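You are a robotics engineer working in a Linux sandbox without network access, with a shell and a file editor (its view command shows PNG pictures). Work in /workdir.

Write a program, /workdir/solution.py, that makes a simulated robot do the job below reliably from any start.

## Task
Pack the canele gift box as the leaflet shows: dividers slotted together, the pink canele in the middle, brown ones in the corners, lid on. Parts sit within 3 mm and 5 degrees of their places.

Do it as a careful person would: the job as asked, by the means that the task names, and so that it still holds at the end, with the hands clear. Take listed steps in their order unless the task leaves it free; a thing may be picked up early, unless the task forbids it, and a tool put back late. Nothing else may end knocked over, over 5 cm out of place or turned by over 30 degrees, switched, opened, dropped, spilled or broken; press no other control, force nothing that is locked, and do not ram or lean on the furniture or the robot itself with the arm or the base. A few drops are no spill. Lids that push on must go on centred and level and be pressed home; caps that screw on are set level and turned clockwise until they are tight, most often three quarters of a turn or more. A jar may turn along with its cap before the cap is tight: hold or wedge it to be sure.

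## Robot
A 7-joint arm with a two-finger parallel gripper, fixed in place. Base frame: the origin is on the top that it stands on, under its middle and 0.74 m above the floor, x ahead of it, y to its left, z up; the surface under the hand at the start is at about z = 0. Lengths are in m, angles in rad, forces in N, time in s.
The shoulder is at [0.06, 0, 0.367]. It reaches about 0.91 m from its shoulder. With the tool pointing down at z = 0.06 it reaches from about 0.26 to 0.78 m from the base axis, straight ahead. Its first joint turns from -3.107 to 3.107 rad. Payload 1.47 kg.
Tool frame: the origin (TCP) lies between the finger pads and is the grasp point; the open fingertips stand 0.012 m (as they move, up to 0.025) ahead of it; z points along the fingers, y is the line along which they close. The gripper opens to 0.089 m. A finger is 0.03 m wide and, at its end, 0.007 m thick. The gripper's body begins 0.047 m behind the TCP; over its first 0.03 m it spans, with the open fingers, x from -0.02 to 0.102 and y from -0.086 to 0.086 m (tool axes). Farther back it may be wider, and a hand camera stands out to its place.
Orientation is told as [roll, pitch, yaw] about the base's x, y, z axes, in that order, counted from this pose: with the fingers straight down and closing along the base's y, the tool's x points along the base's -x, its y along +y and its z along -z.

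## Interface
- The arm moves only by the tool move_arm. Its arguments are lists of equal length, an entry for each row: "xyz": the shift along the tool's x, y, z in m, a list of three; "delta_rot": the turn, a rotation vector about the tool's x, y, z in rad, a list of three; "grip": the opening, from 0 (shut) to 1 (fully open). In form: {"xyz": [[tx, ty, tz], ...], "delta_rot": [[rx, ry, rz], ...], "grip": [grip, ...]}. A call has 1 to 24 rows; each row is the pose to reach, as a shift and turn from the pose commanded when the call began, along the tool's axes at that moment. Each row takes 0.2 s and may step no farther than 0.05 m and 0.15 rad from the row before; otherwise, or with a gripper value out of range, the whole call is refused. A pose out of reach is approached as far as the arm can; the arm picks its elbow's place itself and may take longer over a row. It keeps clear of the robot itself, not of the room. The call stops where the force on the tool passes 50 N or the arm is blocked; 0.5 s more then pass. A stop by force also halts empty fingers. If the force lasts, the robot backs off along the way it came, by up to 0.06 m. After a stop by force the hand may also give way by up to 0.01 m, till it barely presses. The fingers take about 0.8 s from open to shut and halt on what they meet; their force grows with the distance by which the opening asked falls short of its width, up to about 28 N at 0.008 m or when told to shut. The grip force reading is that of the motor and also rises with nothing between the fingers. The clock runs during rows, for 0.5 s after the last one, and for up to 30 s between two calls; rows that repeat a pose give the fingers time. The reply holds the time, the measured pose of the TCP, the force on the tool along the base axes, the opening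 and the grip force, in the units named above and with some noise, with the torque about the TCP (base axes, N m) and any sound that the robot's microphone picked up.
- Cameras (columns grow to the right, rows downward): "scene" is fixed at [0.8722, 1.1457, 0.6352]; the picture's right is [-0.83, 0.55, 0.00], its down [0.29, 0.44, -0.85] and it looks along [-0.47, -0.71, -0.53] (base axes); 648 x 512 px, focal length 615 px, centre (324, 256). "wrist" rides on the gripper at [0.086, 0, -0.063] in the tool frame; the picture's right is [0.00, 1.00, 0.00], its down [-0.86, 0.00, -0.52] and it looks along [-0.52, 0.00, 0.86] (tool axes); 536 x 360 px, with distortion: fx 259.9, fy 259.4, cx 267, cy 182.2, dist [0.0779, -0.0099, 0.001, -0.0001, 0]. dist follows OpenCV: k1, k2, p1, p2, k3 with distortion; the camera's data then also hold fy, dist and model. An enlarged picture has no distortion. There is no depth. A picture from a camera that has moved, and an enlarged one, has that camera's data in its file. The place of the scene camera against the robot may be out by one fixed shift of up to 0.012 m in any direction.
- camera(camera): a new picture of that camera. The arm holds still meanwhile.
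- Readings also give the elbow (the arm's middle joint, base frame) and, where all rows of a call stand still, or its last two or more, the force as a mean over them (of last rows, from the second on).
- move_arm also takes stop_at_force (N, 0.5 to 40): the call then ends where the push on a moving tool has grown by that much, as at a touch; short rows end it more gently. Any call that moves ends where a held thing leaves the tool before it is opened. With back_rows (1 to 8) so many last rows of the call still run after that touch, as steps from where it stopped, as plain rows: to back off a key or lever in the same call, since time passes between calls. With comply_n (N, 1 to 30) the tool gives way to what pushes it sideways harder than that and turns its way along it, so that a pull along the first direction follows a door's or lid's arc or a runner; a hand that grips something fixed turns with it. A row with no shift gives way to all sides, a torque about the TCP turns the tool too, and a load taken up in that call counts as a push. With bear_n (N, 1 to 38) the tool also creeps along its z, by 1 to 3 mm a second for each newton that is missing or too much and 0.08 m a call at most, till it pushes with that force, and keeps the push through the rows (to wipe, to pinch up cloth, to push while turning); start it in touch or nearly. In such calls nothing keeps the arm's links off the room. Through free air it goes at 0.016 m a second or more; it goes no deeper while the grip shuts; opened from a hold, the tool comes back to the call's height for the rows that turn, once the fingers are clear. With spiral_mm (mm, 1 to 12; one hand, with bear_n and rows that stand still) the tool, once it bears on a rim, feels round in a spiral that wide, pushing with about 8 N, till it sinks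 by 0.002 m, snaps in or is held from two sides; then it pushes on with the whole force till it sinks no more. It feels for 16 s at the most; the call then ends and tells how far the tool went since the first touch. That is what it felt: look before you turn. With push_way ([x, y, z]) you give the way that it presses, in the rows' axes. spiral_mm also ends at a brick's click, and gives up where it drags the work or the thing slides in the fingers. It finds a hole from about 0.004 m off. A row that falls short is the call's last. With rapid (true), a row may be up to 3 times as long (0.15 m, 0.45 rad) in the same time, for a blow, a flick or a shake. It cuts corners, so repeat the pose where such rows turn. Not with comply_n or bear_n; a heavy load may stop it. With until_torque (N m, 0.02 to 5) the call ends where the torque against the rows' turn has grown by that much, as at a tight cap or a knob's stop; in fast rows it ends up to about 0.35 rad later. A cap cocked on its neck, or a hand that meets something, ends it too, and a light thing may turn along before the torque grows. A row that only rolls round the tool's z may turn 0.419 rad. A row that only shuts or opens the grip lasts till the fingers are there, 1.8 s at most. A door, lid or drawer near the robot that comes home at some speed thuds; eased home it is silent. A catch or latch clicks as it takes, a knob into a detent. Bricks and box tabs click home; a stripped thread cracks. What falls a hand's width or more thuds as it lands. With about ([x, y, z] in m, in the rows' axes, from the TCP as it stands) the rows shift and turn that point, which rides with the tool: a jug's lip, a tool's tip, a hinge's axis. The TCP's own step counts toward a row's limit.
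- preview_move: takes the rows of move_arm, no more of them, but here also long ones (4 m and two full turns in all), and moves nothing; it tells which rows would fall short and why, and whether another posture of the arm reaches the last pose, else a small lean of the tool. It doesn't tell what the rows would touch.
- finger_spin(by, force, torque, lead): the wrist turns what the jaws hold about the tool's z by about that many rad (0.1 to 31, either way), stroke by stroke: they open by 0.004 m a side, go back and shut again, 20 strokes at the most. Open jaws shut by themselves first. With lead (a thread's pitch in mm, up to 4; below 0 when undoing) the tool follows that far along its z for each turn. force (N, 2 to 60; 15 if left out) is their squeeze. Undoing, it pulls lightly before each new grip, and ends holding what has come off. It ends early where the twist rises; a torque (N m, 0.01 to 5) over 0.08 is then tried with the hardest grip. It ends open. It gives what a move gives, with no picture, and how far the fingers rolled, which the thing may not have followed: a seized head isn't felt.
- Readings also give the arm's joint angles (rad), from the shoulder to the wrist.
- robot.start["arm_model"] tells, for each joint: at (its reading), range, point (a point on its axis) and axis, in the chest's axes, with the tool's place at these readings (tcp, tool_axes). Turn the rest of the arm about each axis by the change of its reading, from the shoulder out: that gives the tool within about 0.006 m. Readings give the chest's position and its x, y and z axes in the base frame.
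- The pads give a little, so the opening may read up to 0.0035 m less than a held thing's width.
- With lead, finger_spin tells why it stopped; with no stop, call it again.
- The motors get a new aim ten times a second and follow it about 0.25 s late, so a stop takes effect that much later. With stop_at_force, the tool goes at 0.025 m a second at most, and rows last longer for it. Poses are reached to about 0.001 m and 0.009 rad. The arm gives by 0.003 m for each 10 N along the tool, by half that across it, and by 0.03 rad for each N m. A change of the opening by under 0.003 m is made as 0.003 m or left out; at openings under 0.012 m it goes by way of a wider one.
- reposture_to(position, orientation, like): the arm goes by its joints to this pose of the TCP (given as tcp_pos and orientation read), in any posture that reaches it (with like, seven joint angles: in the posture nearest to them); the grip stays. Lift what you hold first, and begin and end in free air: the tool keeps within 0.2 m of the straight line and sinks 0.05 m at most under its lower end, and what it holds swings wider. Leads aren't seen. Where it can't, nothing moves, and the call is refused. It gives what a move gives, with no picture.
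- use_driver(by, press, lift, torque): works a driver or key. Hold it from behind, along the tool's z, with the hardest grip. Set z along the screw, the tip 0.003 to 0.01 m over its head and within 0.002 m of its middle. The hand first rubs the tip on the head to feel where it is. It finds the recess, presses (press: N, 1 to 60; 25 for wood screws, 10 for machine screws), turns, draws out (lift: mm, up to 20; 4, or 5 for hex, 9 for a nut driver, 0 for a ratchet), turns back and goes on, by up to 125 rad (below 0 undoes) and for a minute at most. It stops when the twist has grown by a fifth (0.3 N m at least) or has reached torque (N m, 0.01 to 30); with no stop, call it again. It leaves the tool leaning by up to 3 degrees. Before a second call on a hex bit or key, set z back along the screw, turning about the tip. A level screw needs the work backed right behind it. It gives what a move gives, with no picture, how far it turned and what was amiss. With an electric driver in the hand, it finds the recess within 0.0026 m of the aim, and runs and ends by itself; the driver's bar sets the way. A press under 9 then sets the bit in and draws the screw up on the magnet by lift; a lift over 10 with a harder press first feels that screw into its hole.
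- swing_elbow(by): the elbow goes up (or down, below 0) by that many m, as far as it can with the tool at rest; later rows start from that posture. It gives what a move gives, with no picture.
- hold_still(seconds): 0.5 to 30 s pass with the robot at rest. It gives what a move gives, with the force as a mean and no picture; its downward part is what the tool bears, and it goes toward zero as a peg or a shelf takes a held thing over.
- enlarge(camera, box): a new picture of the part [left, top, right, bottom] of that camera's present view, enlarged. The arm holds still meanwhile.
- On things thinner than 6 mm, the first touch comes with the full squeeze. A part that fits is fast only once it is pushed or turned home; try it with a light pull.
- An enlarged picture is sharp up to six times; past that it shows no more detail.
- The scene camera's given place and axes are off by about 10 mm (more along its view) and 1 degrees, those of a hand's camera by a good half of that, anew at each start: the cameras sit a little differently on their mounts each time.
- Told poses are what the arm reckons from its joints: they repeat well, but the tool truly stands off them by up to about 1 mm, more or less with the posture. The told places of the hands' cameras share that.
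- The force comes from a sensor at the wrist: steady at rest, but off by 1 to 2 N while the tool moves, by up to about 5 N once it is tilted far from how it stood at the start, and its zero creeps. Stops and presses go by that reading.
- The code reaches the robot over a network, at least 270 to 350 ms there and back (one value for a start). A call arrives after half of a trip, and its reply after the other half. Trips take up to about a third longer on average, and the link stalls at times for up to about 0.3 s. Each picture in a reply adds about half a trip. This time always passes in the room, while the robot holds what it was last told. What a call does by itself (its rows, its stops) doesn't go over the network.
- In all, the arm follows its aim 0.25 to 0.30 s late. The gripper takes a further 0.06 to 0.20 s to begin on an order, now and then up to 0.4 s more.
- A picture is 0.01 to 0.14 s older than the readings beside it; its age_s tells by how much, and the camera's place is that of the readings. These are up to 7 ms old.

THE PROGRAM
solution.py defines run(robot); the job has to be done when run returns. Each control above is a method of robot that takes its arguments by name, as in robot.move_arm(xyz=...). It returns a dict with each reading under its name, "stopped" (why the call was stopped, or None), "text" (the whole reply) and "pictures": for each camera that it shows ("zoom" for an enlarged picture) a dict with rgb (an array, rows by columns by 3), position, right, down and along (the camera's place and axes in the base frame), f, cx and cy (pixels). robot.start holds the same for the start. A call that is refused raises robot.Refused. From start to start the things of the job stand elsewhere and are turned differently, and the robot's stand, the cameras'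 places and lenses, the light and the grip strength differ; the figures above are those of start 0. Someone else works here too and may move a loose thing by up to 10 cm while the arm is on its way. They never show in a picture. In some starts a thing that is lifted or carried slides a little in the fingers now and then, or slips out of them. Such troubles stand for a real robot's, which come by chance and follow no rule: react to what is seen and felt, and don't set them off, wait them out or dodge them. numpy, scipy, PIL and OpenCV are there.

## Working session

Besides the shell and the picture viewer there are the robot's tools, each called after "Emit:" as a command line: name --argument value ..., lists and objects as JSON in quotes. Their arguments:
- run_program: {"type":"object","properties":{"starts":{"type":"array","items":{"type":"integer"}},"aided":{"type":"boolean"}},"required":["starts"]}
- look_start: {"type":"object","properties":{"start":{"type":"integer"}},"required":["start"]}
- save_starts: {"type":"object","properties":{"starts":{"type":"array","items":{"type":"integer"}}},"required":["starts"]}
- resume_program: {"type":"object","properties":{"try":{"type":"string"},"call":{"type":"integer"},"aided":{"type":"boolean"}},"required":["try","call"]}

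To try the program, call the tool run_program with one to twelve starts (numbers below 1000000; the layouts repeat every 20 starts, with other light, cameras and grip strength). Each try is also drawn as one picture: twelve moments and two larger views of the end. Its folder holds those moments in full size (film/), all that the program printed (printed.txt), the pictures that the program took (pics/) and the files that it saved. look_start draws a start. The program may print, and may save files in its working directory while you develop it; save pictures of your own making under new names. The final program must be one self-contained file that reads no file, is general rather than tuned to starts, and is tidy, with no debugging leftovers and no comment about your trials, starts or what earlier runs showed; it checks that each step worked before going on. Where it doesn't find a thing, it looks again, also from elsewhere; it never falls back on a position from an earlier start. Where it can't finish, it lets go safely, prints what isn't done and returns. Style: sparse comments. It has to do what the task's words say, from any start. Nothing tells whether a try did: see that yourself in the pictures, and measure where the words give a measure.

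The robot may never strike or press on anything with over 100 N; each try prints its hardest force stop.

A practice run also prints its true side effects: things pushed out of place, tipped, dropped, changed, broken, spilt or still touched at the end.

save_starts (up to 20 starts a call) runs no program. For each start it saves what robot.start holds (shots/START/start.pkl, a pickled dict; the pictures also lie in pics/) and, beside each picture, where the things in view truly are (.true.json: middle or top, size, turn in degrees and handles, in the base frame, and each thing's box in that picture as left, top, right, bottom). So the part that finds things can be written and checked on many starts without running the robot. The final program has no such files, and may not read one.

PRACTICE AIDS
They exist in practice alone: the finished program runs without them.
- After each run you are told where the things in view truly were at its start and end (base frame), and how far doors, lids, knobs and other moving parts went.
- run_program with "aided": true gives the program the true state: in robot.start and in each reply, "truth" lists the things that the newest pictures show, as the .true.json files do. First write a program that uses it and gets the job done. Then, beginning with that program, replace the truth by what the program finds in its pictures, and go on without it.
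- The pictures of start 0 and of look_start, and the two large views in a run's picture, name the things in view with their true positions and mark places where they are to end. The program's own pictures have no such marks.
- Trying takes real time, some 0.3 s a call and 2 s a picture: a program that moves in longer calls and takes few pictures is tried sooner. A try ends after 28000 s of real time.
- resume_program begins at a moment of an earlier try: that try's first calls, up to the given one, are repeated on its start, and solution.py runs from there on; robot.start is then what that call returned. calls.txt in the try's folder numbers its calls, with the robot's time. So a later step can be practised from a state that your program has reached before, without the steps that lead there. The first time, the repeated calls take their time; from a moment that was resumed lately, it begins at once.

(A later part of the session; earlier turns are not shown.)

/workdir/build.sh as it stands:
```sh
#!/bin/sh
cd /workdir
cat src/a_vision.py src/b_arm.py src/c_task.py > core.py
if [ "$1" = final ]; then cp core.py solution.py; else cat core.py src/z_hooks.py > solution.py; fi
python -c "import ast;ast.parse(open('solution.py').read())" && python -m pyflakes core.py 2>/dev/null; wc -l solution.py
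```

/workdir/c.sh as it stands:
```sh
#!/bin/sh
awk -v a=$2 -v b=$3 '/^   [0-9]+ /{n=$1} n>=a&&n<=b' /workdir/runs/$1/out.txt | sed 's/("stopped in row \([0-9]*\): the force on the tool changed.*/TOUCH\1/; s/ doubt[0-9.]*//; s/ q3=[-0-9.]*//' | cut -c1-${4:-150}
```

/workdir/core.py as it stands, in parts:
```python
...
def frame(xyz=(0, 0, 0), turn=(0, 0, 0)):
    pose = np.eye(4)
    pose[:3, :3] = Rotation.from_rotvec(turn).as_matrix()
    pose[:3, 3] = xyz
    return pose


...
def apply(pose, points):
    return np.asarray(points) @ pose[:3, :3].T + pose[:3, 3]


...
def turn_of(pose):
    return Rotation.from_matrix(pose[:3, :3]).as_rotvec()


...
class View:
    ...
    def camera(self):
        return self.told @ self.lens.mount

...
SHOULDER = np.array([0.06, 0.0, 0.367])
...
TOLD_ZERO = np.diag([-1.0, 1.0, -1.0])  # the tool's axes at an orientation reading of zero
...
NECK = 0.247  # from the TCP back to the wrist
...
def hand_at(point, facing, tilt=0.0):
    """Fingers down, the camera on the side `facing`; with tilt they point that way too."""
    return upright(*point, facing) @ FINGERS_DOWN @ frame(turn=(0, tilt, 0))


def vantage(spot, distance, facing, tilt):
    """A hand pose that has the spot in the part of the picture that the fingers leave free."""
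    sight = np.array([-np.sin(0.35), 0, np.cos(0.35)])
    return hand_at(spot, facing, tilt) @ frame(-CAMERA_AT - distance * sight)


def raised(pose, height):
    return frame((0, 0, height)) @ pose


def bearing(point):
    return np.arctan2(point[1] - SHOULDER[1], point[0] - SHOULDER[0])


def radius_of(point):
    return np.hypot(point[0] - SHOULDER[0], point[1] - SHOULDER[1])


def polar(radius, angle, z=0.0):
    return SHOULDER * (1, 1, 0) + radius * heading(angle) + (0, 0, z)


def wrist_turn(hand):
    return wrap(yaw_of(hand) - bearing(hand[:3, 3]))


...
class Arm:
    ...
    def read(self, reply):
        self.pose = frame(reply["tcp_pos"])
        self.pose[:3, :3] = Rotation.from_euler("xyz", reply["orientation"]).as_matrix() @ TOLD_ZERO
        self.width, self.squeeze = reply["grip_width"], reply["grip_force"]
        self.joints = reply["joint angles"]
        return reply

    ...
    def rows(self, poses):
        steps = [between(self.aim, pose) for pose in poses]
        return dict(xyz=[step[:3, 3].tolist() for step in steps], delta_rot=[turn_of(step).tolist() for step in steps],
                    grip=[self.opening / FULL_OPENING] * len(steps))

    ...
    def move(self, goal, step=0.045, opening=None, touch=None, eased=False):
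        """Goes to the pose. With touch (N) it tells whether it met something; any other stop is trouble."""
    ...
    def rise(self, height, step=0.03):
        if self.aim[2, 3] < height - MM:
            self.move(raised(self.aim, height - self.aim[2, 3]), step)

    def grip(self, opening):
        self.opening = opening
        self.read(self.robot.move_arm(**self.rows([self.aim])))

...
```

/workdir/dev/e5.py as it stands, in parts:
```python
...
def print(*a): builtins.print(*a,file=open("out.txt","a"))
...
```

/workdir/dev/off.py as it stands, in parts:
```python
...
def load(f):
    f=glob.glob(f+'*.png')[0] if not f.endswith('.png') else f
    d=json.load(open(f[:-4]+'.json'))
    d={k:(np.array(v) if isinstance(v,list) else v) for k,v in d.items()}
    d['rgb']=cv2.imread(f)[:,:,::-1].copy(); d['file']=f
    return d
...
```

View /workdir/m1.png

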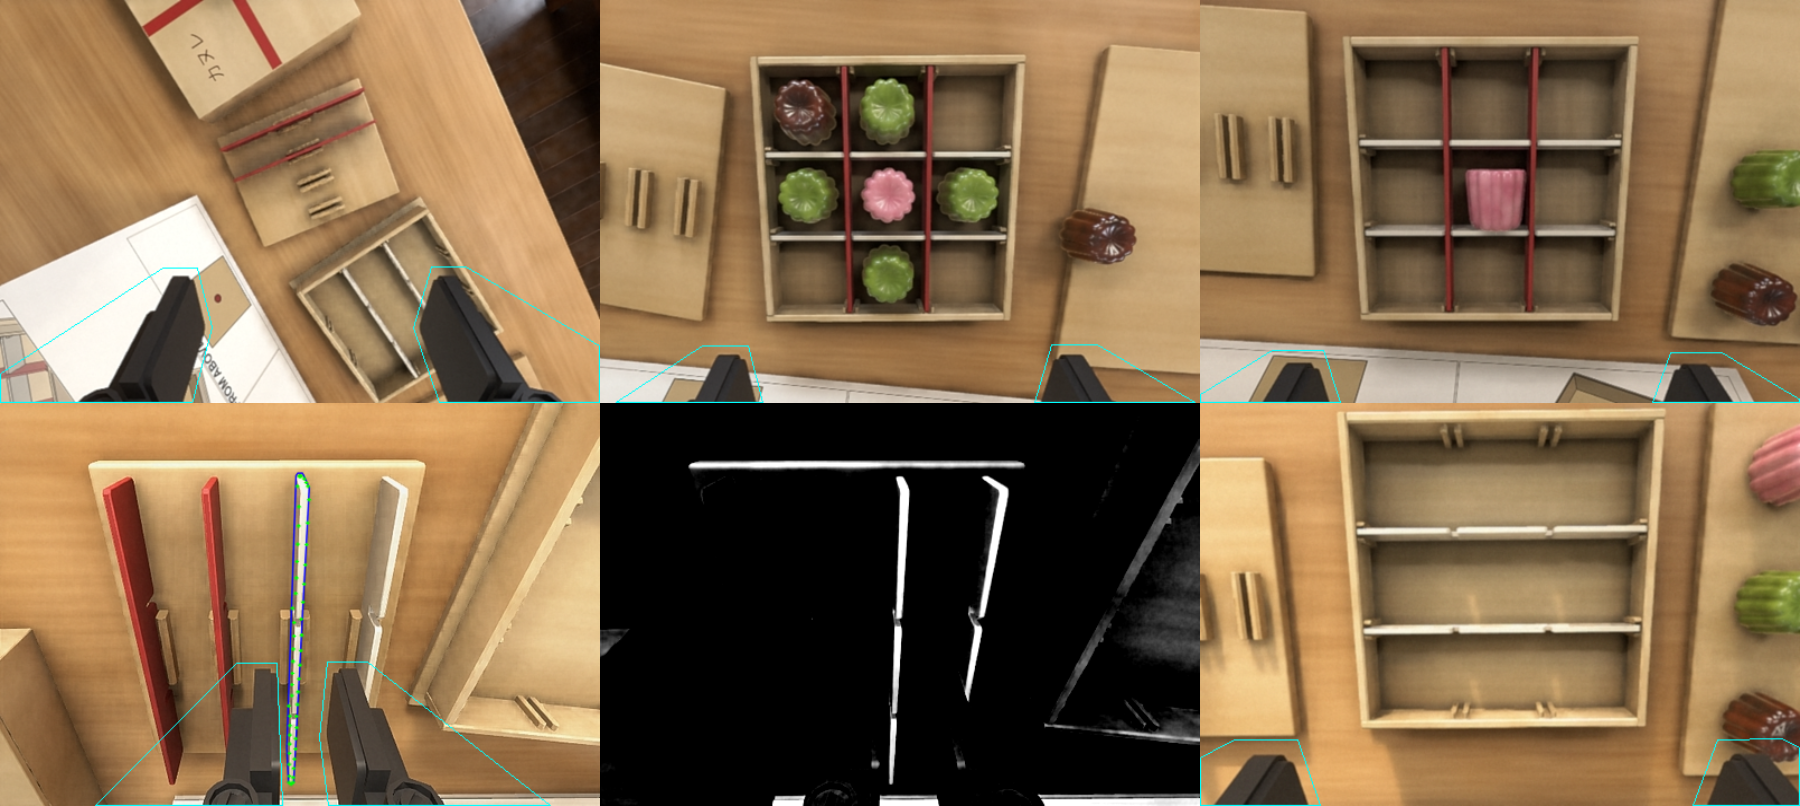

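```bash
cd /workdir && grep -E "touch5 .*stopped|touch3 .*stopped" runs/020_start46/out.txt | awk '{print $1,$4,$5,$6,$7}' | sed -n 5,32p | tr '\n' ';'; echo; sed -n 68,73p runs/020_start46/calls.txt | cut -c1-120
for k in 31 32 34 35 36 37 38 42 48 59; do echo -n "$k: "; awk '/^STEP pack_divider/{printf "|%s ",substr($3,1,1)} /^STEP pack_canele/{exit} /touch[35] .*stopped/{gsub(/\[ */,"[");  sub(/\]/,"",$6); printf "%s ",$6}' runs/020_start$k/out.txt; echo; done
cat > t46.py <<'E'
def run(robot):
    np.set_printoptions(suppress=True, precision=2)
    arm = Arm(robot); arm.opening = 0
    def say(t): print(t, (arm.pose[:3,3]*1000).round(1), round(arm.width*1000,1))
    arm.move(raised(arm.aim, -0.02), 0.002, touch=5); say("touch")
    robot.enlarge(camera="wrist", box=[180, 0, 360, 240])
    arm.grip(0.013); say("open")
    robot.enlarge(camera="wrist", box=[180, 0, 360, 240])
    a = arm.aim.copy()
    arm.rise(0.11)
    r = robot.camera(camera="wrist"); print([t for t in r["truth"] if t["name"] == "box divider"])
    arm.move(vantage(np.array([0.34, -0.414, 0.02]), 0.2, np.radians(-10), 0.75), opening=0.06)
    robot.enlarge(camera="wrist", box=[110, 20, 430, 235])
E
cat core.py t46.py > solution.py
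```

```text
53 [ 389.6 -440.4 43.;71 [ 340.7 -435.8 56.5];73 [ 340.7 -436.4 65.9];76 [ 339.2 -436. 56.6];79 [ 341.4 -436.1 56.4];86 [ 342.2 -436.6 56.5];89 [ 341.8 -435.4 56.5];91 [ 340.9 -436. 66.2];93 [ 342.2 -436.7 66.4];116 [ 341.9 -436.8 56.4];118 [ 342. -436.8 66.2];121 [ 340.3 -436.2 56.4];123 [ 342. -436.2 64.6];129 [ 341.8 -436.9 65.9];132 [ 341.1 -436.1 56.5];134 [ 340.9 -436.5 65.9];136 [ 341.4 -436.9 66.2];159 [ 341.4 -437.4 56.3];162 [ 342.3 -437.9 56.5];164 [ 341. -436.7 63.1];166 [ 342. -437. 64.9];173 [ 340.7 -436.9 56.3];176 [ 340.7 -436.4 56.4];178 [ 340.3 -437. 66.3];180 [ 341.4 -437.8 66.2];203 [ 341. -438.5 56.3];206 [ 341.3 -438.8 56.5];209 [ 339.8 -438. 56.4];
68 132.9 s enlarge
69 134.4 s move_arm
70 138.6 s move_arm
71 140.2 s move_arm
72 142.0 s move_arm
73 144.3 s move_arm
31: |w 43.3 |w 64.1 42.8 |r |r 44.3 |r 64.9 41.7 
32: |w 43.3 |w 41.8 |r 40.6 |r 42.7 
34: |w 43. |w 65.8 42.7 |r 46.4 56.2 |r 42.5 
35: |w 42.5 |w 43.2 |r 43.1 |r 42.7 
36: |w 44.6 |w 64.1 43. |r |r 65.3 65.6 64.8 63.8 53.5 65.8 42.3 |r 46.6 
37: |w 42.8 |w 42.6 |r 42.9 |r 45.5 56.2 
38: |w 42.6 |w 42.9 |r 42.2 |r 40.8 
42: |w 43.2 |w 43.2 |r 44.1 |r 39.1 
48: |w 42.5 |w 42.4 |r 43. |r 43.1 
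59: |w 42.4 |w 42.6 |r 42. |r 43.3 
```

Emit:
resume_program --try "020_start46" --call 70 --aided true

```text
start 46: the program ran to its end; ended at 150 s after 8 calls; force stops 0; side effects: none; picture: runs/021_start46/film.png
truly, at the start (base frame, m): paulownia box middle [0.368, -0.415, 0.016], turned -1.0 degrees; box divider middle [0.524, -0.4, 0.023], turned 90.0 degrees; box divider middle [0.558, -0.4, 0.023], turned 90.0 degrees; box divider middle [0.592, -0.4, 0.023], turned 90.0 degrees; box divider middle [0.626, -0.4, 0.023], turned 90.0 degrees; plain canele middle [0.055, -0.325, 0.029], turned 0.0 degrees; plain canele middle [0.13, -0.325, 0.029], turned 17.0 degrees; plain canele middle [0.205, -0.325, 0.029], turned 34.0 degrees; plain canele middle [0.055, -0.4, 0.029], turned 51.0 degrees; matcha canele middle [0.13, -0.4, 0.029], turned 68.0 degrees; matcha canele middle [0.205, -0.4, 0.029], turned 85.0 degrees; matcha canele middle [0.055, -0.475, 0.029], turned 102.0 degrees; matcha canele middle [0.13, -0.475, 0.029], turned 119.0 degrees; berry canele middle [0.205, -0.475, 0.029], turned 136.0 degrees; wooden box lid middle [0.753, -0.341, 0.036], turned -88.0 degrees; canele box leaflet middle [0.322, -0.159, 0.133], turned -1.0 degrees
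truly, at the end (base frame, m): paulownia box middle [0.368, -0.414, 0.016], turned 0.0 degrees; box divider middle [0.368, -0.441, 0.019], turned -180.0 degrees; box divider middle [0.368, -0.386, 0.019], turned -180.0 degrees; box divider middle [0.341, -0.413, 0.019], turned 90.0 degrees; box divider middle [0.624, -0.4, 0.023], turned 90.0 degrees; plain canele middle [0.13, -0.325, 0.029], turned 17.0 degrees; plain canele middle [0.205, -0.325, 0.029], turned 34.0 degrees; plain canele middle [0.055, -0.4, 0.029], turned 51.0 degrees; matcha canele middle [0.13, -0.4, 0.029], turned 68.0 degrees; matcha canele middle [0.205, -0.4, 0.029], turned 85.0 degrees; matcha canele middle [0.055, -0.475, 0.029], turned 102.0 degrees; matcha canele middle [0.13, -0.475, 0.029], turned 119.0 degrees; berry canele middle [0.205, -0.475, 0.029], turned 136.0 degrees; wooden box lid middle [0.753, -0.341, 0.036], turned -88.0 degrees; canele board middle [0.13, -0.4, 0.005], turned 0.0 degrees; canele box leaflet middle [0.322, -0.159, 0.133], turned -1.0 degrees
touch [ 340.7 -435.9   56.5] 2.8
open [ 340.8 -435.8   56.9] 12.7
[{'name': 'box divider', 'centre': [0.368, -0.441, 0.019], 'size': [0.161, 0.003, 0.026], 'yaw': -180.0, 'tilt': 0, 'foot_top_z': [0.006, 0.032]}, {'name': 'box divider', 'centre': [0.368, -0.386, 0.019], 'size': [0.161, 0.003, 0.026], 'yaw': -180.0, 'tilt': 0, 'foot_top_z': [0.006, 0.032]}, {'name': 'box divider', 'centre': [0.341, -0.413, 0.019], 'size': [0.161, 0.003, 0.026], 'yaw': 90.0, 'tilt': 0, 'foot_top_z': [0.006, 0.032]}, {'name': 'box divider', 'centre': [0.624, -0.4, 0.023], 'size': [0.161, 0.003, 0.026], 'yaw': 90.0, 'tilt': 0, 'foot_top_z': [0.01, 0.036]}]
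```

```bash
cd /workdir && ./build.sh; s(){ echo "== $1"; ./c.sh 020_start$1 $2 $3 140 | grep -v "locate_canele.*y0.0 t0.0\] d\[.*m1.00"; }; s 36 62 65; s 36 232 238; s 38 277 283; s 38 330 335; s 37 127 136; s 32 259 268; s 42 283 290
```

```text
1335 solution.py
== 36
   63 move t124 [412.1 631.5  69.7] F[0.2, 0.6, 0.8] w17.9/18.0 g0.2  
   64 move t126 [411.3 629.9  57.1] F[0.3, 0.3, -0.1] w17.9/18.0 g0.1 touch5 (None, ['out of reach, approached as far as the arm can: row 4 
TROUBLE pack_divider the hand fell short of its goal call 64
   65 move t128 [411.4 629.9  57.2] F[0.4, 0.4, -0.2] w30.1/29.9 g0.1  
== 36
   232 move t398 [475.7  56.9  60.3] F[0.5, 0.4, 0.3] w43.2/43.0 g0.1 touch3 
   233 move t400 [475.8  57.   60.6] F[0.3, 0.6, 0.3] w31.7/29.7 g7.8  
   234 move t402 [475.2  57.2 110. ] F[0.1, 0.8, -0.3] w31.7/29.7 g7.1  
   235 move t406 [401.6 322.5 113.6] F[0.5, -0.1, 0.0] w31.7/29.7 g7.6  (None, ['the upper arm leant on something, up to 16 N'])
     fit#236 track_box box [387.8 374.8 0.0 y-5.8 t0.0] d[-2. -1.  0.] m0.80 n40 err [-1.2 -0.2  0. ] tyaw 84.0 ttilt 0
   237 move t408 [401.6 322.3 113.4] F[0.4, 0.0, 0.2] w31.7/29.7 g7.3  (None, ['out of reach, approached as far as the arm can: row 1 (row 1
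TROUBLE pack_canele the hand fell short of its goal call 237
   238 move t409 [402.7 320.6 118.1] F[0.2, 0.6, 0.1] w31.7/29.7 g7.5  (None, ['the upper arm leant on something, up to 15 N'])
== 38
   277 move t427 [225.2 129.8  60.1] F[-0.1, 0.3, 0.2] w42.8/43.0 g0.1 touch3 
   278 move t428 [225.2 129.9  60.3] F[-0.2, 0.2, 0.3] w32.5/29.7 g7.6  
   279 move t430 [224.9 129.8 110.4] F[-0.2, 0.3, -0.4] w32.5/29.7 g7.9  
   280 move t435 [317.5 427.4 111.8] F[-0.3, 0.3, -0.3] w32.5/29.7 g7.2  
     fit#281 track_box box [284.6 378.9 0.0 y-12.9 t0.0] d[-0.3 -0.1  0. ] m0.98 n48 err [ 0.6 -0.1  0. ] tyaw 77.0 ttilt 0
   282 move t438 [254.3 442.1 103. ] F[0.0, 0.2, -0.3] w32.5/29.7 g6.9  (None, ['out of reach, approached as far as the arm can: row 6 (row 
TROUBLE pack_canele the hand fell short of its goal call 282
   283 move t440 [253.9 441.5 120.3] F[-0.1, 0.2, -0.4] w32.5/29.7 g7.5  
== 38
   334 move t523 [227.8  65.2 107.1] F[-0.2, 0.5, 0.1] w42.8/43.0 g0.0  (None, ["out of reach, approached as far as the arm can: row 7 (row 
TROUBLE pack_canele the hand fell short of its goal call 334
   335 move t524 [228.   65.2 107.1] F[-0.2, 0.3, 0.1] w54.7/54.8 g0.1  
== 37
   127 move t212 [400.1 155.3  75.9] F[-0.5, 0.3, -0.4] w42.8/43.0 g0.1  
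   128 move t214 [400.5 155.7  60.2] F[-0.2, 0.4, -0.2] w42.8/43.0 g0.0 touch3 
   129 move t215 [400.6 155.8  60.4] F[-0.2, 0.7, 0.0] w32.0/29.7 g4.1  
   130 move t217 [400.4 155.4 110.3] F[-0.3, 0.3, -0.3] w32.0/29.7 g4.6  
   131 move t221 [423.1 382.9 111.6] F[-0.3, 0.2, -0.4] w32.0/29.7 g4.5  
     fit#132 track_box box [409.0 326.5 0.0 y7.5 t0.0] d[0.  0.2 0. ] m1.00 n49 err [-0.   0.5  0. ] tyaw 97.0 ttilt 0
   133 move t223 [403.4 380.  101.5] F[-0.1, 0.5, -0.6] w32.0/29.7 g4.8  
   134 move t224 [402.5 381.2  89.9] F[-0.4, 0.3, 0.1] w30.0/29.7 g0.1 touch3 ('stopped in row 5: the held thing left the tool; the commande
TROUBLE pack_canele the canele met something on its way down call 134
   135 move t226 [403.  381.2  90. ] F[-0.4, 0.3, -0.2] w42.0/42.0 g0.0  
   136 move t227 [402.4 380.9 119.9] F[0.0, 0.3, -0.1] w42.0/42.0 g0.1  
STEP pack_canele green
== 32
   260 move t425 [374.6  80.2  76.8] F[0.2, -0.3, 0.0] w42.8/43.0 g0.1  
   261 move t428 [374.6  79.4  60.6] F[0.2, -0.4, 0.1] w42.8/43.0 g0.1 touch3 
   262 move t429 [374.3  79.4  60.6] F[0.2, -0.5, 0.2] w32.4/29.7 g5.5  
   263 move t431 [374.1  79.6 110.3] F[0.3, -0.4, -0.4] w32.4/29.7 g5.3  
   264 move t436 [517.7 376.4 111.7] F[0.2, -0.3, -0.2] w32.4/29.7 g4.9  
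     fit#265 track_box box [453.9 330.9 0.0 y-9.6 t0.0] d[ 0.1 -0.7  0. ] m0.77 n36 err [-0.1 -0.1 -0. ] tyaw 81.0 ttilt 0
   266 move t438 [517.5 375.2 101.9] F[0.2, -0.5, -0.2] w32.4/29.7 g5.3  
   267 move t439 [517.3 375.1  93.2] F[0.0, -0.3, 0.5] w32.4/29.7 g5.4 touch3 TOUCH5
TROUBLE pack_canele the canele met something on its way down call 267
   268 move t441 [516.7 374.5 120.8] F[0.2, -0.5, -0.3] w32.4/29.7 g5.3  
== 42
   284 move t449 [381.3  52.9 101.7] F[-0.3, 1.1, 0.1] w43.2/43.0 g0.1  
     fit#285 locate_canele can-brown [398.5 54.4 10.1 y0.0 t0.0] d[3.4 1.8 0.1] m0.79 n49 err [-1.5 -0.6 -0.4] tyaw 141.0 ttilt 0
     fit#285 locate_canele can-brown [398.1 54.5 10.0 y0.0 t1.1] d[-0.4  0.1 -0.1] m0.74 n46 err [-1.6 -0.6 -0.5] tyaw 141.0 ttilt 0
     fit#285 locate_canele can-brown [398.6 54.4 10.0 y0.0 t0.0] d[ 0.1 -0.   0. ] m0.77 n48 err [-1.4 -0.6 -0.5] tyaw 141.0 ttilt 0
   287 move t452 [397.7  54.5  76.4] F[-0.2, 0.5, 0.4] w43.2/43.0 g0.1  
   288 move t455 [397.7  54.1  60.5] F[-0.1, 0.9, 0.5] w43.2/43.0 g0.1 touch3 
   289 move t456 [397.7  54.2  60.5] F[0.1, 0.9, 0.4] w30.0/29.7 g0.1  
TROUBLE pack_canele the fingers missed the canele call 289
   290 move t458 [397.7  54.2  60.5] F[0.1, 0.8, 0.8] w42.0/42.0 g0.1  
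```

```bash
cd /workdir && grep -c "leant" runs/020_*/out.txt | tr '\n' ' '; echo; for k in 36 38 59 31; do echo "== $k"; awk '/^   [0-9]+ /{match($0,/q3=[-0-9.]*/); q=substr($0,RSTART+3,RLENGTH-3); if ((q-p>0.25||p-q>0.25)||$2!="move"&&$2!="enla") {printf "%s:%s:%s ",$1,substr($2,1,1),q; p=q}}' runs/020_start$k/out.txt; echo; done; grep -E "^   (64|237) " runs/020_start36/out.txt | cut -c60-600;  grep -E "^   (282|334) " runs/020_start38/out.txt | cut -c60-600; grep -E "preview short" runs/020_start59/out.txt | head -3; python - <<'E'
import pickle
d=pickle.load(open('/workdir/shots/0/start.pkl','rb'))
for j in d['arm_model']['joints'] if 'joints' in d['arm_model'] else d['arm_model']: print(j)
print({k:v for k,v in d['arm_model'].items() if k!='joints'})
E
```

```text
runs/020_start31/out.txt:0 runs/020_start32/out.txt:0 runs/020_start34/out.txt:0 runs/020_start35/out.txt:0 runs/020_start36/out.txt:7 runs/020_start37/out.txt:0 runs/020_start38/out.txt:0 runs/020_start42/out.txt:0 runs/020_start44/out.txt:0 runs/020_start46/out.txt:0 runs/020_start48/out.txt:0 runs/020_start59/out.txt:0 
== 36
1:m:0.41 2:r:0.08 6:m:-0.27 11:m:0.20 13:m:-0.12 29:m:0.15 37:m:-0.26 47:m:0.13 57:m:-0.29 59:m:0.01 67:m:-0.28 69:m:0.08 77:m:-0.19 102:m:-0.45 104:m:0.02 120:m:-0.25 125:m:-0.52 128:m:0.16 144:m:-0.27 153:m:0.15 169:m:-0.24 197:m:-0.59 200:m:-0.85 203:m:0.15 219:m:-0.14 225:m:-0.55 228:m:-0.99 235:m:-1.63 240:m:-1.34 244:m:-1.77 245:r:-0.45 252:r:-0.60 258:m:-1.03 265:m:-1.66 269:m:-1.39 274:m:-1.77 275:r:-0.46 282:r:-0.57 288:m:0.58 304:m:0.27 307:m:-0.02 310:m:0.45 313:m:0.76 316:m:0.46 340:m:0.06 343:m:0.58 354:r:-0.41 360:m:-0.69 361:r:-0.64 371:m:-0.30 373:m:-0.55 374:m:-0.29 384:m:-0.64 387:m:-0.96 388:r:-0.61 391:m:-0.26 394:m:-0.92 398:m:-0.39 400:m:-1.12 401:m:-0.69 439:m:-2.38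 440:r:-0.67 443:m:-1.70 449:m:-1.41 453:m:-1.88 454:r:-0.42 460:m:-0.75 461:r:-0.64 464:m:-0.24 501:m:0.09 504:m:0.54 511:m:0.11 513:m:-0.31 520:m:-1.18 521:r:-0.04 
== 38
2:r:-0.06 11:m:0.40 13:m:0.08 17:m:0.35 71:m:0.74 72:r:0.38 74:m:0.12 90:m:-0.44 96:m:0.03 112:m:-0.28 127:m:-0.63 131:m:-0.33 137:m:-0.72 141:r:-0.51 147:m:-1.19 150:m:-0.84 153:m:-1.84 154:m:-0.82 167:r:-0.67 170:m:-1.01 176:m:-0.65 179:m:-0.95 180:m:-0.66 193:r:-0.47 199:m:-0.98 208:m:-1.30 210:m:-1.03 211:m:-0.58 216:m:-0.94 218:m:-1.33 221:m:-0.53 237:m:-1.04 241:r:-0.53 244:m:-0.21 247:m:-0.53 251:m:-0.26 253:m:-0.90 254:m:-0.63 267:r:-0.56 270:m:-0.31 273:m:-1.18 277:m:-1.96 279:m:-1.28 280:m:-1.89 282:m:-1.54 287:m:-1.90 289:m:-1.58 291:r:-0.18 303:m:-1.22 306:m:-0.88 307:m:-0.39 309:m:-0.89 310:m:-0.55 324:r:-0.13 327:m:0.23 334:m:-1.34 338:r:-0.30 350:m:-1.12 354:m:-1.98 356:m:-1.26 357:m:-2.06 369:m:-0.84 370:r:-0.13 373:m:0.18 380:m:-1.59 384:m:-1.86 386:m:-1.46 387:m:-1.75 403:r:-0.16 405:m:0.15 415:m:-0.20 417:m:-0.93 424:m:-1.65 425:r:-0.24 
== 59
2:r:0.07 11:m:0.33 13:m:-0.01 25:m:0.34 71:m:0.74 72:r:0.40 74:m:0.12 90:m:-0.22 96:m:0.35 112:m:-0.14 118:m:0.26 124:m:-0.06 137:m:-0.46 146:m:-1.23 149:m:-0.81 152:m:-1.84 153:m:-0.76 166:r:-0.61 182:m:-0.33 188:m:-0.98 192:r:-0.65 195:m:-1.79 208:m:-2.07 217:m:-0.86 218:r:-0.39 221:m:0.28 224:m:-0.01 240:m:-0.50 244:r:-0.43 247:m:0.14 250:m:-0.78 254:m:0.29 256:m:-0.26 266:m:-0.62 270:r:-0.57 276:m:-1.30 279:m:-1.85 282:m:-1.42 283:m:-2.11 295:m:-0.79 296:r:-0.36 299:m:0.27 315:m:-0.26 318:m:0.45 334:m:-0.18 337:m:0.58 348:r:0.68 354:m:-0.12 365:m:-0.51 372:r:-0.36 377:r:-0.33 379:m:-0.60 381:m:0.19 383:m:-0.58 386:m:-1.56 
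== 31
1:m:-0.70 2:r:-0.01 11:m:0.29 13:m:-0.05 25:m:0.30 33:m:-0.10 35:m:0.22 37:m:-0.04 43:m:0.32 53:m:-0.09 55:m:0.20 65:m:-0.26 67:m:0.13 83:m:-0.35 85:m:0.13 103:m:-0.41 108:m:-0.69 111:m:0.20 127:m:-0.28 136:m:0.26 152:m:-0.14 161:m:0.39 177:m:-0.07 186:m:0.65 202:m:0.31 208:m:-0.67 211:m:0.56 224:m:0.16 236:m:0.52 252:m:0.08 258:m:0.42 288:m:0.11 291:m:0.81 294:m:0.39 313:m:0.72 338:m:0.17 357:m:-0.34 363:m:0.10 366:m:-0.61 370:m:-0.23 372:m:-0.83 373:m:-0.48 382:m:-0.94 386:r:-0.54 388:m:0.12 410:m:-1.52 411:r:0.03 
/18.0 g0.1 q3=-0.01 touch5 (None, ['out of reach, approached as far as the arm can: row 4 (row 4: the arm is stretched; short by 0.004 m and 0.0 rad)'])
/29.7 g7.3 q3=-1.63  (None, ['out of reach, approached as far as the arm can: row 1 (row 1: joint 6, 7 at its end (1 is at the shoulder); short by 0.01 m and 0.017 rad)', 'the upper arm leant on something, up to 15 N'])
5/29.7 g6.9 q3=-1.54  (None, ['out of reach, approached as far as the arm can: row 6 (row 6: joint 1 at its end (1 is at the shoulder); short by 0.006 m and 0.0 rad)'])
8/43.0 g0.0 q3=-1.34  (None, ["out of reach, approached as far as the arm can: row 7 (row 7: the arm would meet the robot's body; short by 0.004 m and 0.087 rad)"])
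     preview short: would fall short: row 2, 3, 4, 5 (row 2: the arm would meet the robot's body; short by 0.003 m and 0.07 rad; another posture of the arm reaches the last pose)
     preview short: would fall short: row 2, 3, 4, 5 (row 2: the arm would meet the robot's body; short by 0.009 m and 0.279 rad; another posture of the arm reaches the last pose)
     preview short: would fall short: row 2, 3, 4 (row 2: the arm would meet the robot's body; short by 0.015 m and 0.384 rad; another posture of the arm reaches the last pose)
at
range
point
axis
slides
tcp
tool_axes
{'at': [0.8327, -0.35744, 0.12479, 2.57227, 0.05533, 0.92468, -2.22512], 'range': [[-3.05433, 3.05433], [-2.02458, 2.05949], [-3.05433, 3.05433], [-0.05236, 3.15905], [-3.05433, 3.05433], [-1.65806, 3.10669], [-3.05433, 3.05433]], 'point': [[0.06, 0.0, 0.0], [0.06, 0.0, 0.0], [-0.009, -0.0758, 0.2745], [0.019, -0.0353, 0.2927], [0.2104, 0.2213, 0.1484], [0.2104, 0.2213, 0.1484], [0.2566, 0.2816, 0.0514]], 'axis': [[0.0, 0.0, 1.0], [-0.7397, 0.6729, 0.0], [-0.2354, -0.2588, 0.9368], [-0.8124, 0.5815, -0.0435], [0.4859, 0.6338, -0.6019], [-0.7934, 0.6087, 0.0006], [-0.0003, 0.0005, -1.0]], 'slides': [False, False, False, False, False, False, False], 'tcp': [0.2566, 0.2817, -0.0984], 'tool_axes': [[-1.0, 0.0001, 0.0003], [0.0001, 1.0, 0.0005], [-0.0003, 0.0005, -1.0]]}
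```

```bash
cd /workdir && grep -n "leant" runs/020_start36/out.txt | cut -c1-75,76-200 | sed 's/(None.*upper/ upper/' | cut -c1-140; grep -vc preview runs/020_start36/calls.txt; sed -n 226,240p runs/020_start36/calls.txt | tr '\n' ';'; sed -n 1,4p runs/020_start36/calls.txt
cat > t46.py <<'E'
def run(robot):
    np.set_printoptions(suppress=True, precision=2)
    def say(t, r): print(t, np.array(r["tcp_pos"]), np.array(r["joint angles"]), np.array(r["elbow"]), "leant" in r["text"])
    say("start", robot.start)
    robot.camera(camera="scene")
    say("swing", robot.swing_elbow(by=0.3))
    robot.camera(camera="scene")
    r = robot.swing_elbow(by=0.3); say("swing", r); print(r["text"][-300:])
E
cat core.py t46.py > solution.py
```

```text
234:   235 move t406 [401.6 322.5 113.6] F[0.5, -0.1, 0.0] w31.7/29.7 g7.6 q3=-1.63   upper arm leant on something, up to 16 N'])
236:   237 move t408 [401.6 322.3 113.4] F[0.4, 0.0, 0.2] w31.7/29.7 g7.3 q3=-1.63  (None, ['out of reach, approached as far as the arm can:
238:   238 move t409 [402.7 320.6 118.1] F[0.2, 0.6, 0.1] w31.7/29.7 g7.5 q3=-1.62   upper arm leant on something, up to 15 N'])
261:   265 move t459 [403.3 326.2 116.4] F[0.0, 0.0, 0.2] w31.7/29.7 g5.0 q3=-1.66   upper arm leant on something, up to 44 N', 'hardest pre
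263:   267 move t460 [403.3 324.4 115.3] F[0.0, 0.2, 0.4] w31.7/29.7 g5.6 q3=-1.65  (None, ['out of reach, approached as far as the arm can:
265:   268 move t462 [404.2 321.2 116.8] F[0.0, 0.5, 0.0] w31.7/29.7 g4.8 q3=-1.64   upper arm leant on something, up to 40 N', 'hardest pre
266:   269 move t466 [474.7  56.4 121.5] F[0.3, 0.3, 0.2] w31.7/29.7 g4.7 q3=-1.39   upper arm leant on something, up to 5 N', 'hardest pres
465
226 391.0 s enlarge;227 391.6 s preview_move;228 393.4 s move_arm;229 393.8 s enlarge;230 394.4 s preview_move;231 395.8 s move_arm;232 398.3 s move_arm;233 399.8 s move_arm;234 401.9 s move_arm;235 406.0 s move_arm;236 406.4 s enlarge;237 407.7 s move_arm;238 408.8 s move_arm;239 413.4 s move_arm;240 418.4 s move_arm;1 1.6 s move_arm
2 5.8 s reposture_to
3 6.2 s enlarge
4 8.8 s move_arm
```

Emit:
resume_program --try "020_start36" --call 235

```text
start 36: the program ran to its end; ended at 410 s after 4 calls; force stops 0; side effects: bite matcha is still touched; nine box leaflet is still touched; picture: runs/022_start36/film.png
truly, at the start (base frame, m): paulownia box middle [0.388, 0.375, 0.016], turned 85.0 degrees; box divider middle [0.41, 0.529, 0.023], turned 178.0 degrees; box divider middle [0.411, 0.563, 0.023], turned 178.0 degrees; box divider middle [0.413, 0.597, 0.023], turned 178.0 degrees; box divider middle [0.414, 0.631, 0.023], turned 178.0 degrees; plain canele middle [0.325, 0.055, 0.029], turned 90.0 degrees; plain canele middle [0.325, 0.13, 0.029], turned 107.0 degrees; plain canele middle [0.325, 0.205, 0.029], turned 124.0 degrees; plain canele middle [0.4, 0.055, 0.029], turned 141.0 degrees; matcha canele middle [0.4, 0.13, 0.029], turned 158.0 degrees; matcha canele middle [0.4, 0.205, 0.029], turned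 175.0 degrees; matcha canele middle [0.475, 0.055, 0.029], turned -168.0 degrees; matcha canele middle [0.475, 0.13, 0.029], turned -151.0 degrees; berry canele middle [0.475, 0.205, 0.029], turned -134.0 degrees; wooden box lid middle [0.301, 0.789, 0.036], turned 18.0 degrees; canele board middle [0.4, 0.13, 0.005], turned 90.0 degrees
truly, at the end (base frame, m): paulownia box middle [0.389, 0.375, 0.016], turned 84.0 degrees; box divider middle [0.362, 0.378, 0.019], turned -96.0 degrees; box divider middle [0.416, 0.372, 0.019], turned -96.0 degrees; box divider middle [0.387, 0.348, 0.019], turned 174.0 degrees; box divider middle [0.391, 0.401, 0.019], turned 174.0 degrees; plain canele middle [0.325, 0.055, 0.029], turned 90.0 degrees; plain canele middle [0.325, 0.13, 0.029], turned 107.0 degrees; plain canele middle [0.325, 0.205, 0.029], turned 124.0 degrees; plain canele middle [0.4, 0.055, 0.029], turned 141.0 degrees; matcha canele middle [0.443, 0.369, 0.025], turned 158.0 degrees; matcha canele middle [0.395, 0.429, 0.025], turned 175.0 degrees; matcha canele middle [0.402, 0.322, 0.082], turned -167.0 degrees; matcha canele middle [0.336, 0.381, 0.025], turned -151.0 degrees; berry canele middle [0.389, 0.375, 0.025], turned -134.0 degrees; wooden box lid middle [0.301, 0.789, 0.036], turned 18.0 degrees; canele board middle [0.4, 0.13, 0.005], turned 90.0 degrees
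start [0.4  0.32 0.11] [ 1.52  1.67 -1.63  1.7  -1.48 -1.64  3.06] [0.13 0.29 0.34] True
swing [0.4  0.32 0.11] [ 1.52  1.67 -1.63  1.7  -1.47 -1.64  3.06] [0.13 0.29 0.34] True
swing [0.4  0.32 0.11] [ 1.52  1.67 -1.63  1.7  -1.47 -1.64  3.06] [0.13 0.29 0.34] True
les: [1.524, 1.669, -1.632, 1.7, -1.473, -1.644, 3.06]
elbow: [0.126, 0.2892, 0.3419]
out of reach, approached as far as the arm can: row 1
the upper arm leant on something, up to 15 N
chest position: [-0.0, 0.0001, 0.367]
chest axes: [[1.0, 0.0, 0.0001], [0.0, 1.0, 0.0001], [-0.0001, -0.0001, 1.0]]
```

```bash
cd /workdir && cat > kin.py <<'E'
class Chain:
    def __init__(self, start):
        model = start["arm_model"]
        self.zero, self.axes = np.array(model["at"]), np.array(model["axis"])
        self.points = np.array(model["point"]) + start["chest position"]
        self.tool = frame(np.add(model["tcp"], start["chest position"]))
        self.tool[:3, :3] = Rotation.from_matrix(np.transpose(model["tool_axes"])).as_matrix()
        self.limits = np.array(model["range"]).T

    def links(self, joints):
        poses = [np.eye(4)]
        for point, axis, angle in zip(self.points, self.axes, joints - self.zero):
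            poses.append(poses[-1] @ frame(point, axis * angle) @ frame(-point))
        return poses[1:]

    def solve(self, hand):
        joints = np.array([bearing(hand[:3, 3]), 0.0, 0.0, 2.0, 0.0, 1.1, -wrist_turn(hand)])
        for _ in range(40):
            links = self.links(joints)
            tool = links[-1] @ self.tool
            error = np.r_[hand[:3, 3] - tool[:3, 3], 0.3 * turn_of(hand @ np.linalg.inv(tool))]
            if np.linalg.norm(error) < 1e-4:
                return joints
            axes = np.array([link[:3, :3] @ axis for link, axis in zip(links, self.axes)])
            levers = [tool[:3, 3] - apply(link, point) for link, point in zip(links, self.points)]
            slopes = np.c_[np.cross(axes, levers), 0.3 * axes].T * (1, 1, 0, 1, 1, 1, 1)
            step = np.linalg.pinv(slopes, 1e-3) @ error
            joints = joints + step / max(1, 2 * abs(step).max())
        return None
E
cat > t46.py <<'E'
def run(robot):
    np.set_printoptions(suppress=True, precision=2, linewidth=200)
    arm = Arm(robot); ch = Chain(robot.start)
    def say(t):
        q = np.array(arm.joints); e = apply(ch.links(q)[3], ch.points[3])
        print(t, q, "elbow", e, "want", ch.solve(arm.pose))
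    def post(goal):
        angles = Rotation.from_matrix(goal[:3, :3] @ TOLD_ZERO).as_euler("xyz")
        r = arm.read(robot.reposture_to(position=goal[:3, 3].tolist(), orientation=angles.tolist(), like=ch.solve(goal).tolist()))
        arm.aim = arm.pose.copy(); say("post t%.0f" % r["clock"])
    def mv(t, g):
        try: arm.move(g)
        except Trouble as e: print(e)
        say(t)
    arm.rise(0.36); say("up")
    box = np.array([0.285, 0.379, 0]); out = -0.22
    post(vantage(box, 0.42, out, 0.1))
    mv("inspect", vantage(box, 0.28, out, 0.35))
    post(vantage(box, 0.28, out, 0.35))
    mv("over", vantage(polar(0.3, 0.5), 0.34, out, 0.26))
    post(vantage(polar(0.3, 0.5), 0.34, out, 0.26))
    c = np.array([0.3, 0.13, 0.01])
    mv("down", vantage(c, 0.19, out, 0.35))
    mv("side", vantage(c, 0.16, out, -0.2))
    mv("grasp", hand_at(c + (0, 0, 0.1), out))
    post(hand_at(c + (0, 0, 0.1), out))
    mv("carry", hand_at(box + (0.02, 0, 0.11), out))
    mv("back", hand_at(c + (0, 0, 0.1), out))
    r = arm.read(robot.swing_elbow(by=0.3)); say("swing")
    mv("carry", hand_at(box + (0.02, 0, 0.11), out))
    r = arm.read(robot.swing_elbow(by=0.3)); say("swing")
    mv("carry", hand_at(box + (-0.05, 0.06, 0.11), out))
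    post(hand_at(box + (0.02, 0, 0.11), out))
    mv("still", hand_at(box + (0.02, 0, 0.112), out))
    mv("still", hand_at(box + (0.02, 0, 0.11), out))
    for p in ((0.225, 0.055), (0.234, 0.035), (0.225, 0.13)):
        for tilt in (0, -0.1, -0.2, -0.3):
            print(p, tilt, ch.solve(hand_at((*p, 0.06), bearing(p), tilt)))
E
cat core.py kin.py t46.py > solution.py
```

```text
(no output)
```

Emit:
run_program --starts '[38]' --aided true

```text
start 38: the program ran to its end; ended at 33 s after 19 calls; force stops 0; side effects: none; picture: runs/023_start38/film.png
truly, at the start (base frame, m): paulownia box middle [0.285, 0.379, 0.016], turned 77.0 degrees; box divider middle [0.294, 0.539, 0.023], turned -174.0 degrees; box divider middle [0.29, 0.573, 0.023], turned -174.0 degrees; box divider middle [0.287, 0.607, 0.023], turned -174.0 degrees; box divider middle [0.283, 0.641, 0.023], turned -174.0 degrees; plain canele middle [0.234, 0.035, 0.029], turned -57.0 degrees; plain canele middle [0.225, 0.13, 0.029], turned 107.0 degrees; plain canele middle [0.225, 0.205, 0.029], turned 124.0 degrees; plain canele middle [0.3, 0.055, 0.029], turned 141.0 degrees; matcha canele middle [0.3, 0.13, 0.029], turned 158.0 degrees; matcha canele middle [0.3, 0.205, 0.029], turned 175.0 degrees; matcha canele middle [0.367, 0.001, 0.024], turned -130.0 degrees; matcha canele middle [0.375, 0.13, 0.029], turned -151.0 degrees; berry canele middle [0.375, 0.205, 0.029], turned -134.0 degrees; wooden box lid middle [0.298, 0.784, 0.036], turned 90.0 degrees; canele box leaflet middle [0.061, 0.431, 0.133], turned 91.0 degrees
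truly, at the end (base frame, m): paulownia box middle [0.285, 0.379, 0.016], turned 77.0 degrees; box divider middle [0.294, 0.539, 0.023], turned -174.0 degrees; box divider middle [0.29, 0.573, 0.023], turned -174.0 degrees; box divider middle [0.287, 0.607, 0.023], turned -174.0 degrees; box divider middle [0.283, 0.641, 0.023], turned -174.0 degrees; plain canele middle [0.234, 0.035, 0.029], turned -57.0 degrees; plain canele middle [0.225, 0.13, 0.029], turned 107.0 degrees; plain canele middle [0.225, 0.205, 0.029], turned 124.0 degrees; plain canele middle [0.3, 0.055, 0.029], turned 141.0 degrees; matcha canele middle [0.3, 0.13, 0.029], turned 158.0 degrees; matcha canele middle [0.3, 0.205, 0.029], turned 175.0 degrees; matcha canele middle [0.367, 0.001, 0.024], turned -130.0 degrees; matcha canele middle [0.375, 0.13, 0.029], turned -151.0 degrees; berry canele middle [0.375, 0.205, 0.029], turned -134.0 degrees; wooden box lid middle [0.298, 0.784, 0.036], turned 90.0 degrees; divider board middle [0.289, 0.59, 0.01], turned 96.0 degrees
.16  0.6 ] want [ 0.72 -0.79 -0.    2.96 -0.28  0.83  1.12]
post t12 [ 0.7  -0.78  0.03  2.94 -0.26  0.83  1.1 ] elbow [-0.07 -0.11  0.61] want [ 0.73 -0.77  0.    2.94 -0.29  0.84  1.13]
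down [ 0.24 -0.27  0.42  3.11 -1.22  0.16  2.08] elbow [0.02 0.01 0.66] want [ 0.62 -0.24  0.    3.09 -1.36  0.26  2.17]
side [ 0.97 -0.01 -0.49  2.84  0.27  0.49  0.44] elbow [0.11 0.02 0.66] want [ 0.48 -0.01  0.    2.84  0.28  0.49  0.44]
grasp [ 0.89 -0.1  -0.43  2.95 -0.14  0.29  0.81] elbow [ 0.09 -0.    0.66] want [ 0.5  -0.09  0.    2.95  0.01  0.28  0.7 ]
post t18 [ 0.5  -0.09 -0.01  2.95  0.01  0.28  0.7 ] elbow [0.08 0.01 0.66] want [ 0.5  -0.09  0.    2.95  0.01  0.28  0.7 ]
carry [ 0.84  0.36  0.14  2.3  -0.12  0.49  1.31] elbow [0.15 0.12 0.62] want [ 1.    0.35  0.    2.31 -0.02  0.49  1.23]
back [ 0.49 -0.09  0.01  2.95 -0.    0.28  0.72] elbow [0.08 0.01 0.66] want [ 0.49 -0.09  0.    2.95 -0.    0.28  0.72]
swing [ 0.49 -0.09  0.01  2.95 -0.01  0.29  0.72] elbow [0.08 0.01 0.66] want [ 0.5  -0.09 -0.    2.95 -0.01  0.29  0.73]
carry [ 0.82  0.35  0.17  2.31 -0.13  0.49  1.31] elbow [0.16 0.12 0.62] want [ 1.    0.35  0.    2.31 -0.01  0.49  1.22]
swing [ 0.82  0.35  0.17  2.31 -0.13  0.49  1.31] elbow [0.16 0.12 0.62] want [ 1.    0.35  0.    2.31 -0.    0.48  1.22]
carry [ 0.99  0.41  0.19  2.23 -0.16  0.52  1.53] elbow [0.14 0.14 0.62] want [ 1.19  0.4  -0.    2.23 -0.    0.52  1.42]
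post t30 [ 0.99  0.35  0.01  2.32 -0.01  0.48  1.22] elbow [0.14 0.12 0.62] want [ 1.    0.35 -0.    2.32 -0.    0.48  1.22]
still [ 0.99  0.34  0.01  2.31 -0.01  0.49  1.23] elbow [0.14 0.12 0.63] want [ 1.    0.34 -0.    2.31 -0.    0.49  1.22]
still [ 0.99  0.35  0.01  2.31 -0.01  0.48  1.23] elbow [0.14 0.12 0.62] want [ 1.    0.35 -0.    2.31 -0.    0.48  1.22]
(0.225, 0.055) 0 [ 0.32  0.05  0.    3.23  0.   -0.14  0.  ]
(0.225, 0.055) -0.1 [ 0.32  0.02  0.    3.16 -0.    0.06  0.  ]
(0.225, 0.055) -0.2 [0.32 0.04 0.   3.08 0.   0.22 0.  ]
(0.225, 0.055) -0.3 [0.32 0.08 0.   3.   0.   0.36 0.  ]
(0.234, 0.035) 0 [ 0.2   0.06 -0.    3.21  0.   -0.13  0.  ]
(0.234, 0.035) -0.1 [ 0.2   0.03 -0.    3.15 -0.    0.06  0.  ]
(0.234, 0.035) -0.2 [ 0.2   0.04 -0.    3.07  0.    0.23  0.  ]
(0.234, 0.035) -0.3 [0.2  0.08 0.   2.99 0.   0.37 0.  ]
(0.225, 0.13) 0 [ 0.67  0.09  0.    3.11  0.   -0.07  0.  ]
(0.225, 0.13) -0.1 [ 0.67  0.08 -0.    3.04 -0.    0.11  0.  ]
(0.225, 0.13) -0.2 [0.67 0.1  0.   2.97 0.   0.27 0.  ]
(0.225, 0.13) -0.3 [0.67 0.14 0.   2.88 0.   0.42 0.  ]
```

```bash
cd /workdir && ./c.sh 020_start59 296 307 130 | cut -c1-130 | grep -v "^     preview"; cat > t46.py <<'E'
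def run(robot):
    np.set_printoptions(suppress=True, precision=2, linewidth=200)
    arm = Arm(robot); ch = Chain(robot.start)
    def post(goal):
        angles = Rotation.from_matrix(goal[:3, :3] @ TOLD_ZERO).as_euler("xyz")
        r = arm.read(robot.reposture_to(position=goal[:3, 3].tolist(), orientation=angles.tolist(), like=ch.solve(goal).tolist()))
        arm.aim = arm.pose.copy()
    arm.rise(0.36); arm.opening = 0.043
    out = open("out.txt", "w")
    for z in (0.06, 0.14):
      for turn in (0, 1.5, -1.5, 2.6):
        for tilt in ((0, -0.15, -0.3) if turn == 0 else (0, 0.2) if turn == 2.6 else (0,)):
            post(hand_at(polar(0.33, 0.3, 0.14), 0.3 + turn, tilt))
            rs = np.arange(0.26, 0.10, -0.01)
            poses = [hand_at(polar(r, 0.3, z), 0.3 + turn, tilt) for r in rs]
            t = robot.preview_move(**arm.rows(poses))["text"]
            k = int(t.split("(row ")[1].split(":")[0]) - 1 if "would fall short" in t else len(rs) - 1
            q = ch.solve(poses[max(k - 1, 0)])
            W = None if q is None else apply(ch.links(q)[5], ch.points[5])
            print(z, turn, tilt, "last ok r %.2f" % rs[max(k - 1, 0)], q, W is not None and ("W r %.3f z %.3f" % (radius_of(W), W[2])), "neck %.3f" % np.linalg.norm(apply(poses[k - 1], (0, 0, -NECK)) - SHOULDER), t.split("(row ")[-1][:45], file=out)
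E
cat core.py kin.py t46.py > solution.py
```

```text
   296 repo t468 [288.5 136.9 256.1] F[-0.1, -0.4, 0.0] w88.8/-1.0 g0.1  
   299 move t472 [214.5 111.4 110.6] F[-0.5, -0.3, -0.6] w42.9/43.0 g0.0  
TROUBLE pack_canele the arm does not get there call 306
   307 move t476 [214.7 111.4 110.8] F[-0.5, -0.3, -0.5] w54.9/54.9 g0.1  
```

Emit:
run_program --starts '[59]' --aided true

```text
start 59: the program ran to its end; ended at 46 s after 29 calls; force stops 0; side effects: none; picture: runs/024_start59/film.png
truly, at the start (base frame, m): paulownia box middle [0.326, 0.381, 0.016], turned 99.0 degrees; box divider middle [0.276, 0.535, 0.023], turned -177.0 degrees; box divider middle [0.274, 0.569, 0.023], turned -177.0 degrees; box divider middle [0.272, 0.603, 0.023], turned -177.0 degrees; box divider middle [0.271, 0.637, 0.023], turned -177.0 degrees; plain canele middle [0.225, 0.055, 0.029], turned 90.0 degrees; plain canele middle [0.225, 0.13, 0.029], turned 107.0 degrees; plain canele middle [0.225, 0.205, 0.029], turned 124.0 degrees; plain canele middle [0.3, 0.055, 0.029], turned 141.0 degrees; matcha canele middle [0.3, 0.13, 0.029], turned 158.0 degrees; matcha canele middle [0.3, 0.205, 0.029], turned 175.0 degrees; matcha canele middle [0.367, 0.02, 0.029], turned 115.0 degrees; matcha canele middle [0.375, 0.13, 0.029], turned -151.0 degrees; berry canele middle [0.375, 0.205, 0.029], turned -134.0 degrees; wooden box lid middle [0.227, 0.786, 0.036], turned 95.0 degrees; canele board middle [0.3, 0.13, 0.005], turned 90.0 degrees
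truly, at the end (base frame, m): paulownia box middle [0.326, 0.381, 0.016], turned 99.0 degrees; box divider middle [0.276, 0.535, 0.023], turned -177.0 degrees; box divider middle [0.274, 0.569, 0.023], turned -177.0 degrees; box divider middle [0.272, 0.603, 0.023], turned -177.0 degrees; box divider middle [0.271, 0.637, 0.023], turned -177.0 degrees; plain canele middle [0.225, 0.055, 0.029], turned 90.0 degrees; plain canele middle [0.225, 0.13, 0.029], turned 107.0 degrees; plain canele middle [0.225, 0.205, 0.029], turned 124.0 degrees; plain canele middle [0.3, 0.055, 0.029], turned 141.0 degrees; matcha canele middle [0.3, 0.13, 0.029], turned 158.0 degrees; matcha canele middle [0.3, 0.205, 0.029], turned 175.0 degrees; matcha canele middle [0.367, 0.02, 0.029], turned 115.0 degrees; matcha canele middle [0.375, 0.13, 0.029], turned -151.0 degrees; berry canele middle [0.375, 0.205, 0.029], turned -134.0 degrees; wooden box lid middle [0.227, 0.786, 0.036], turned 95.0 degrees; canele board middle [0.3, 0.13, 0.005], turned 90.0 degrees
```

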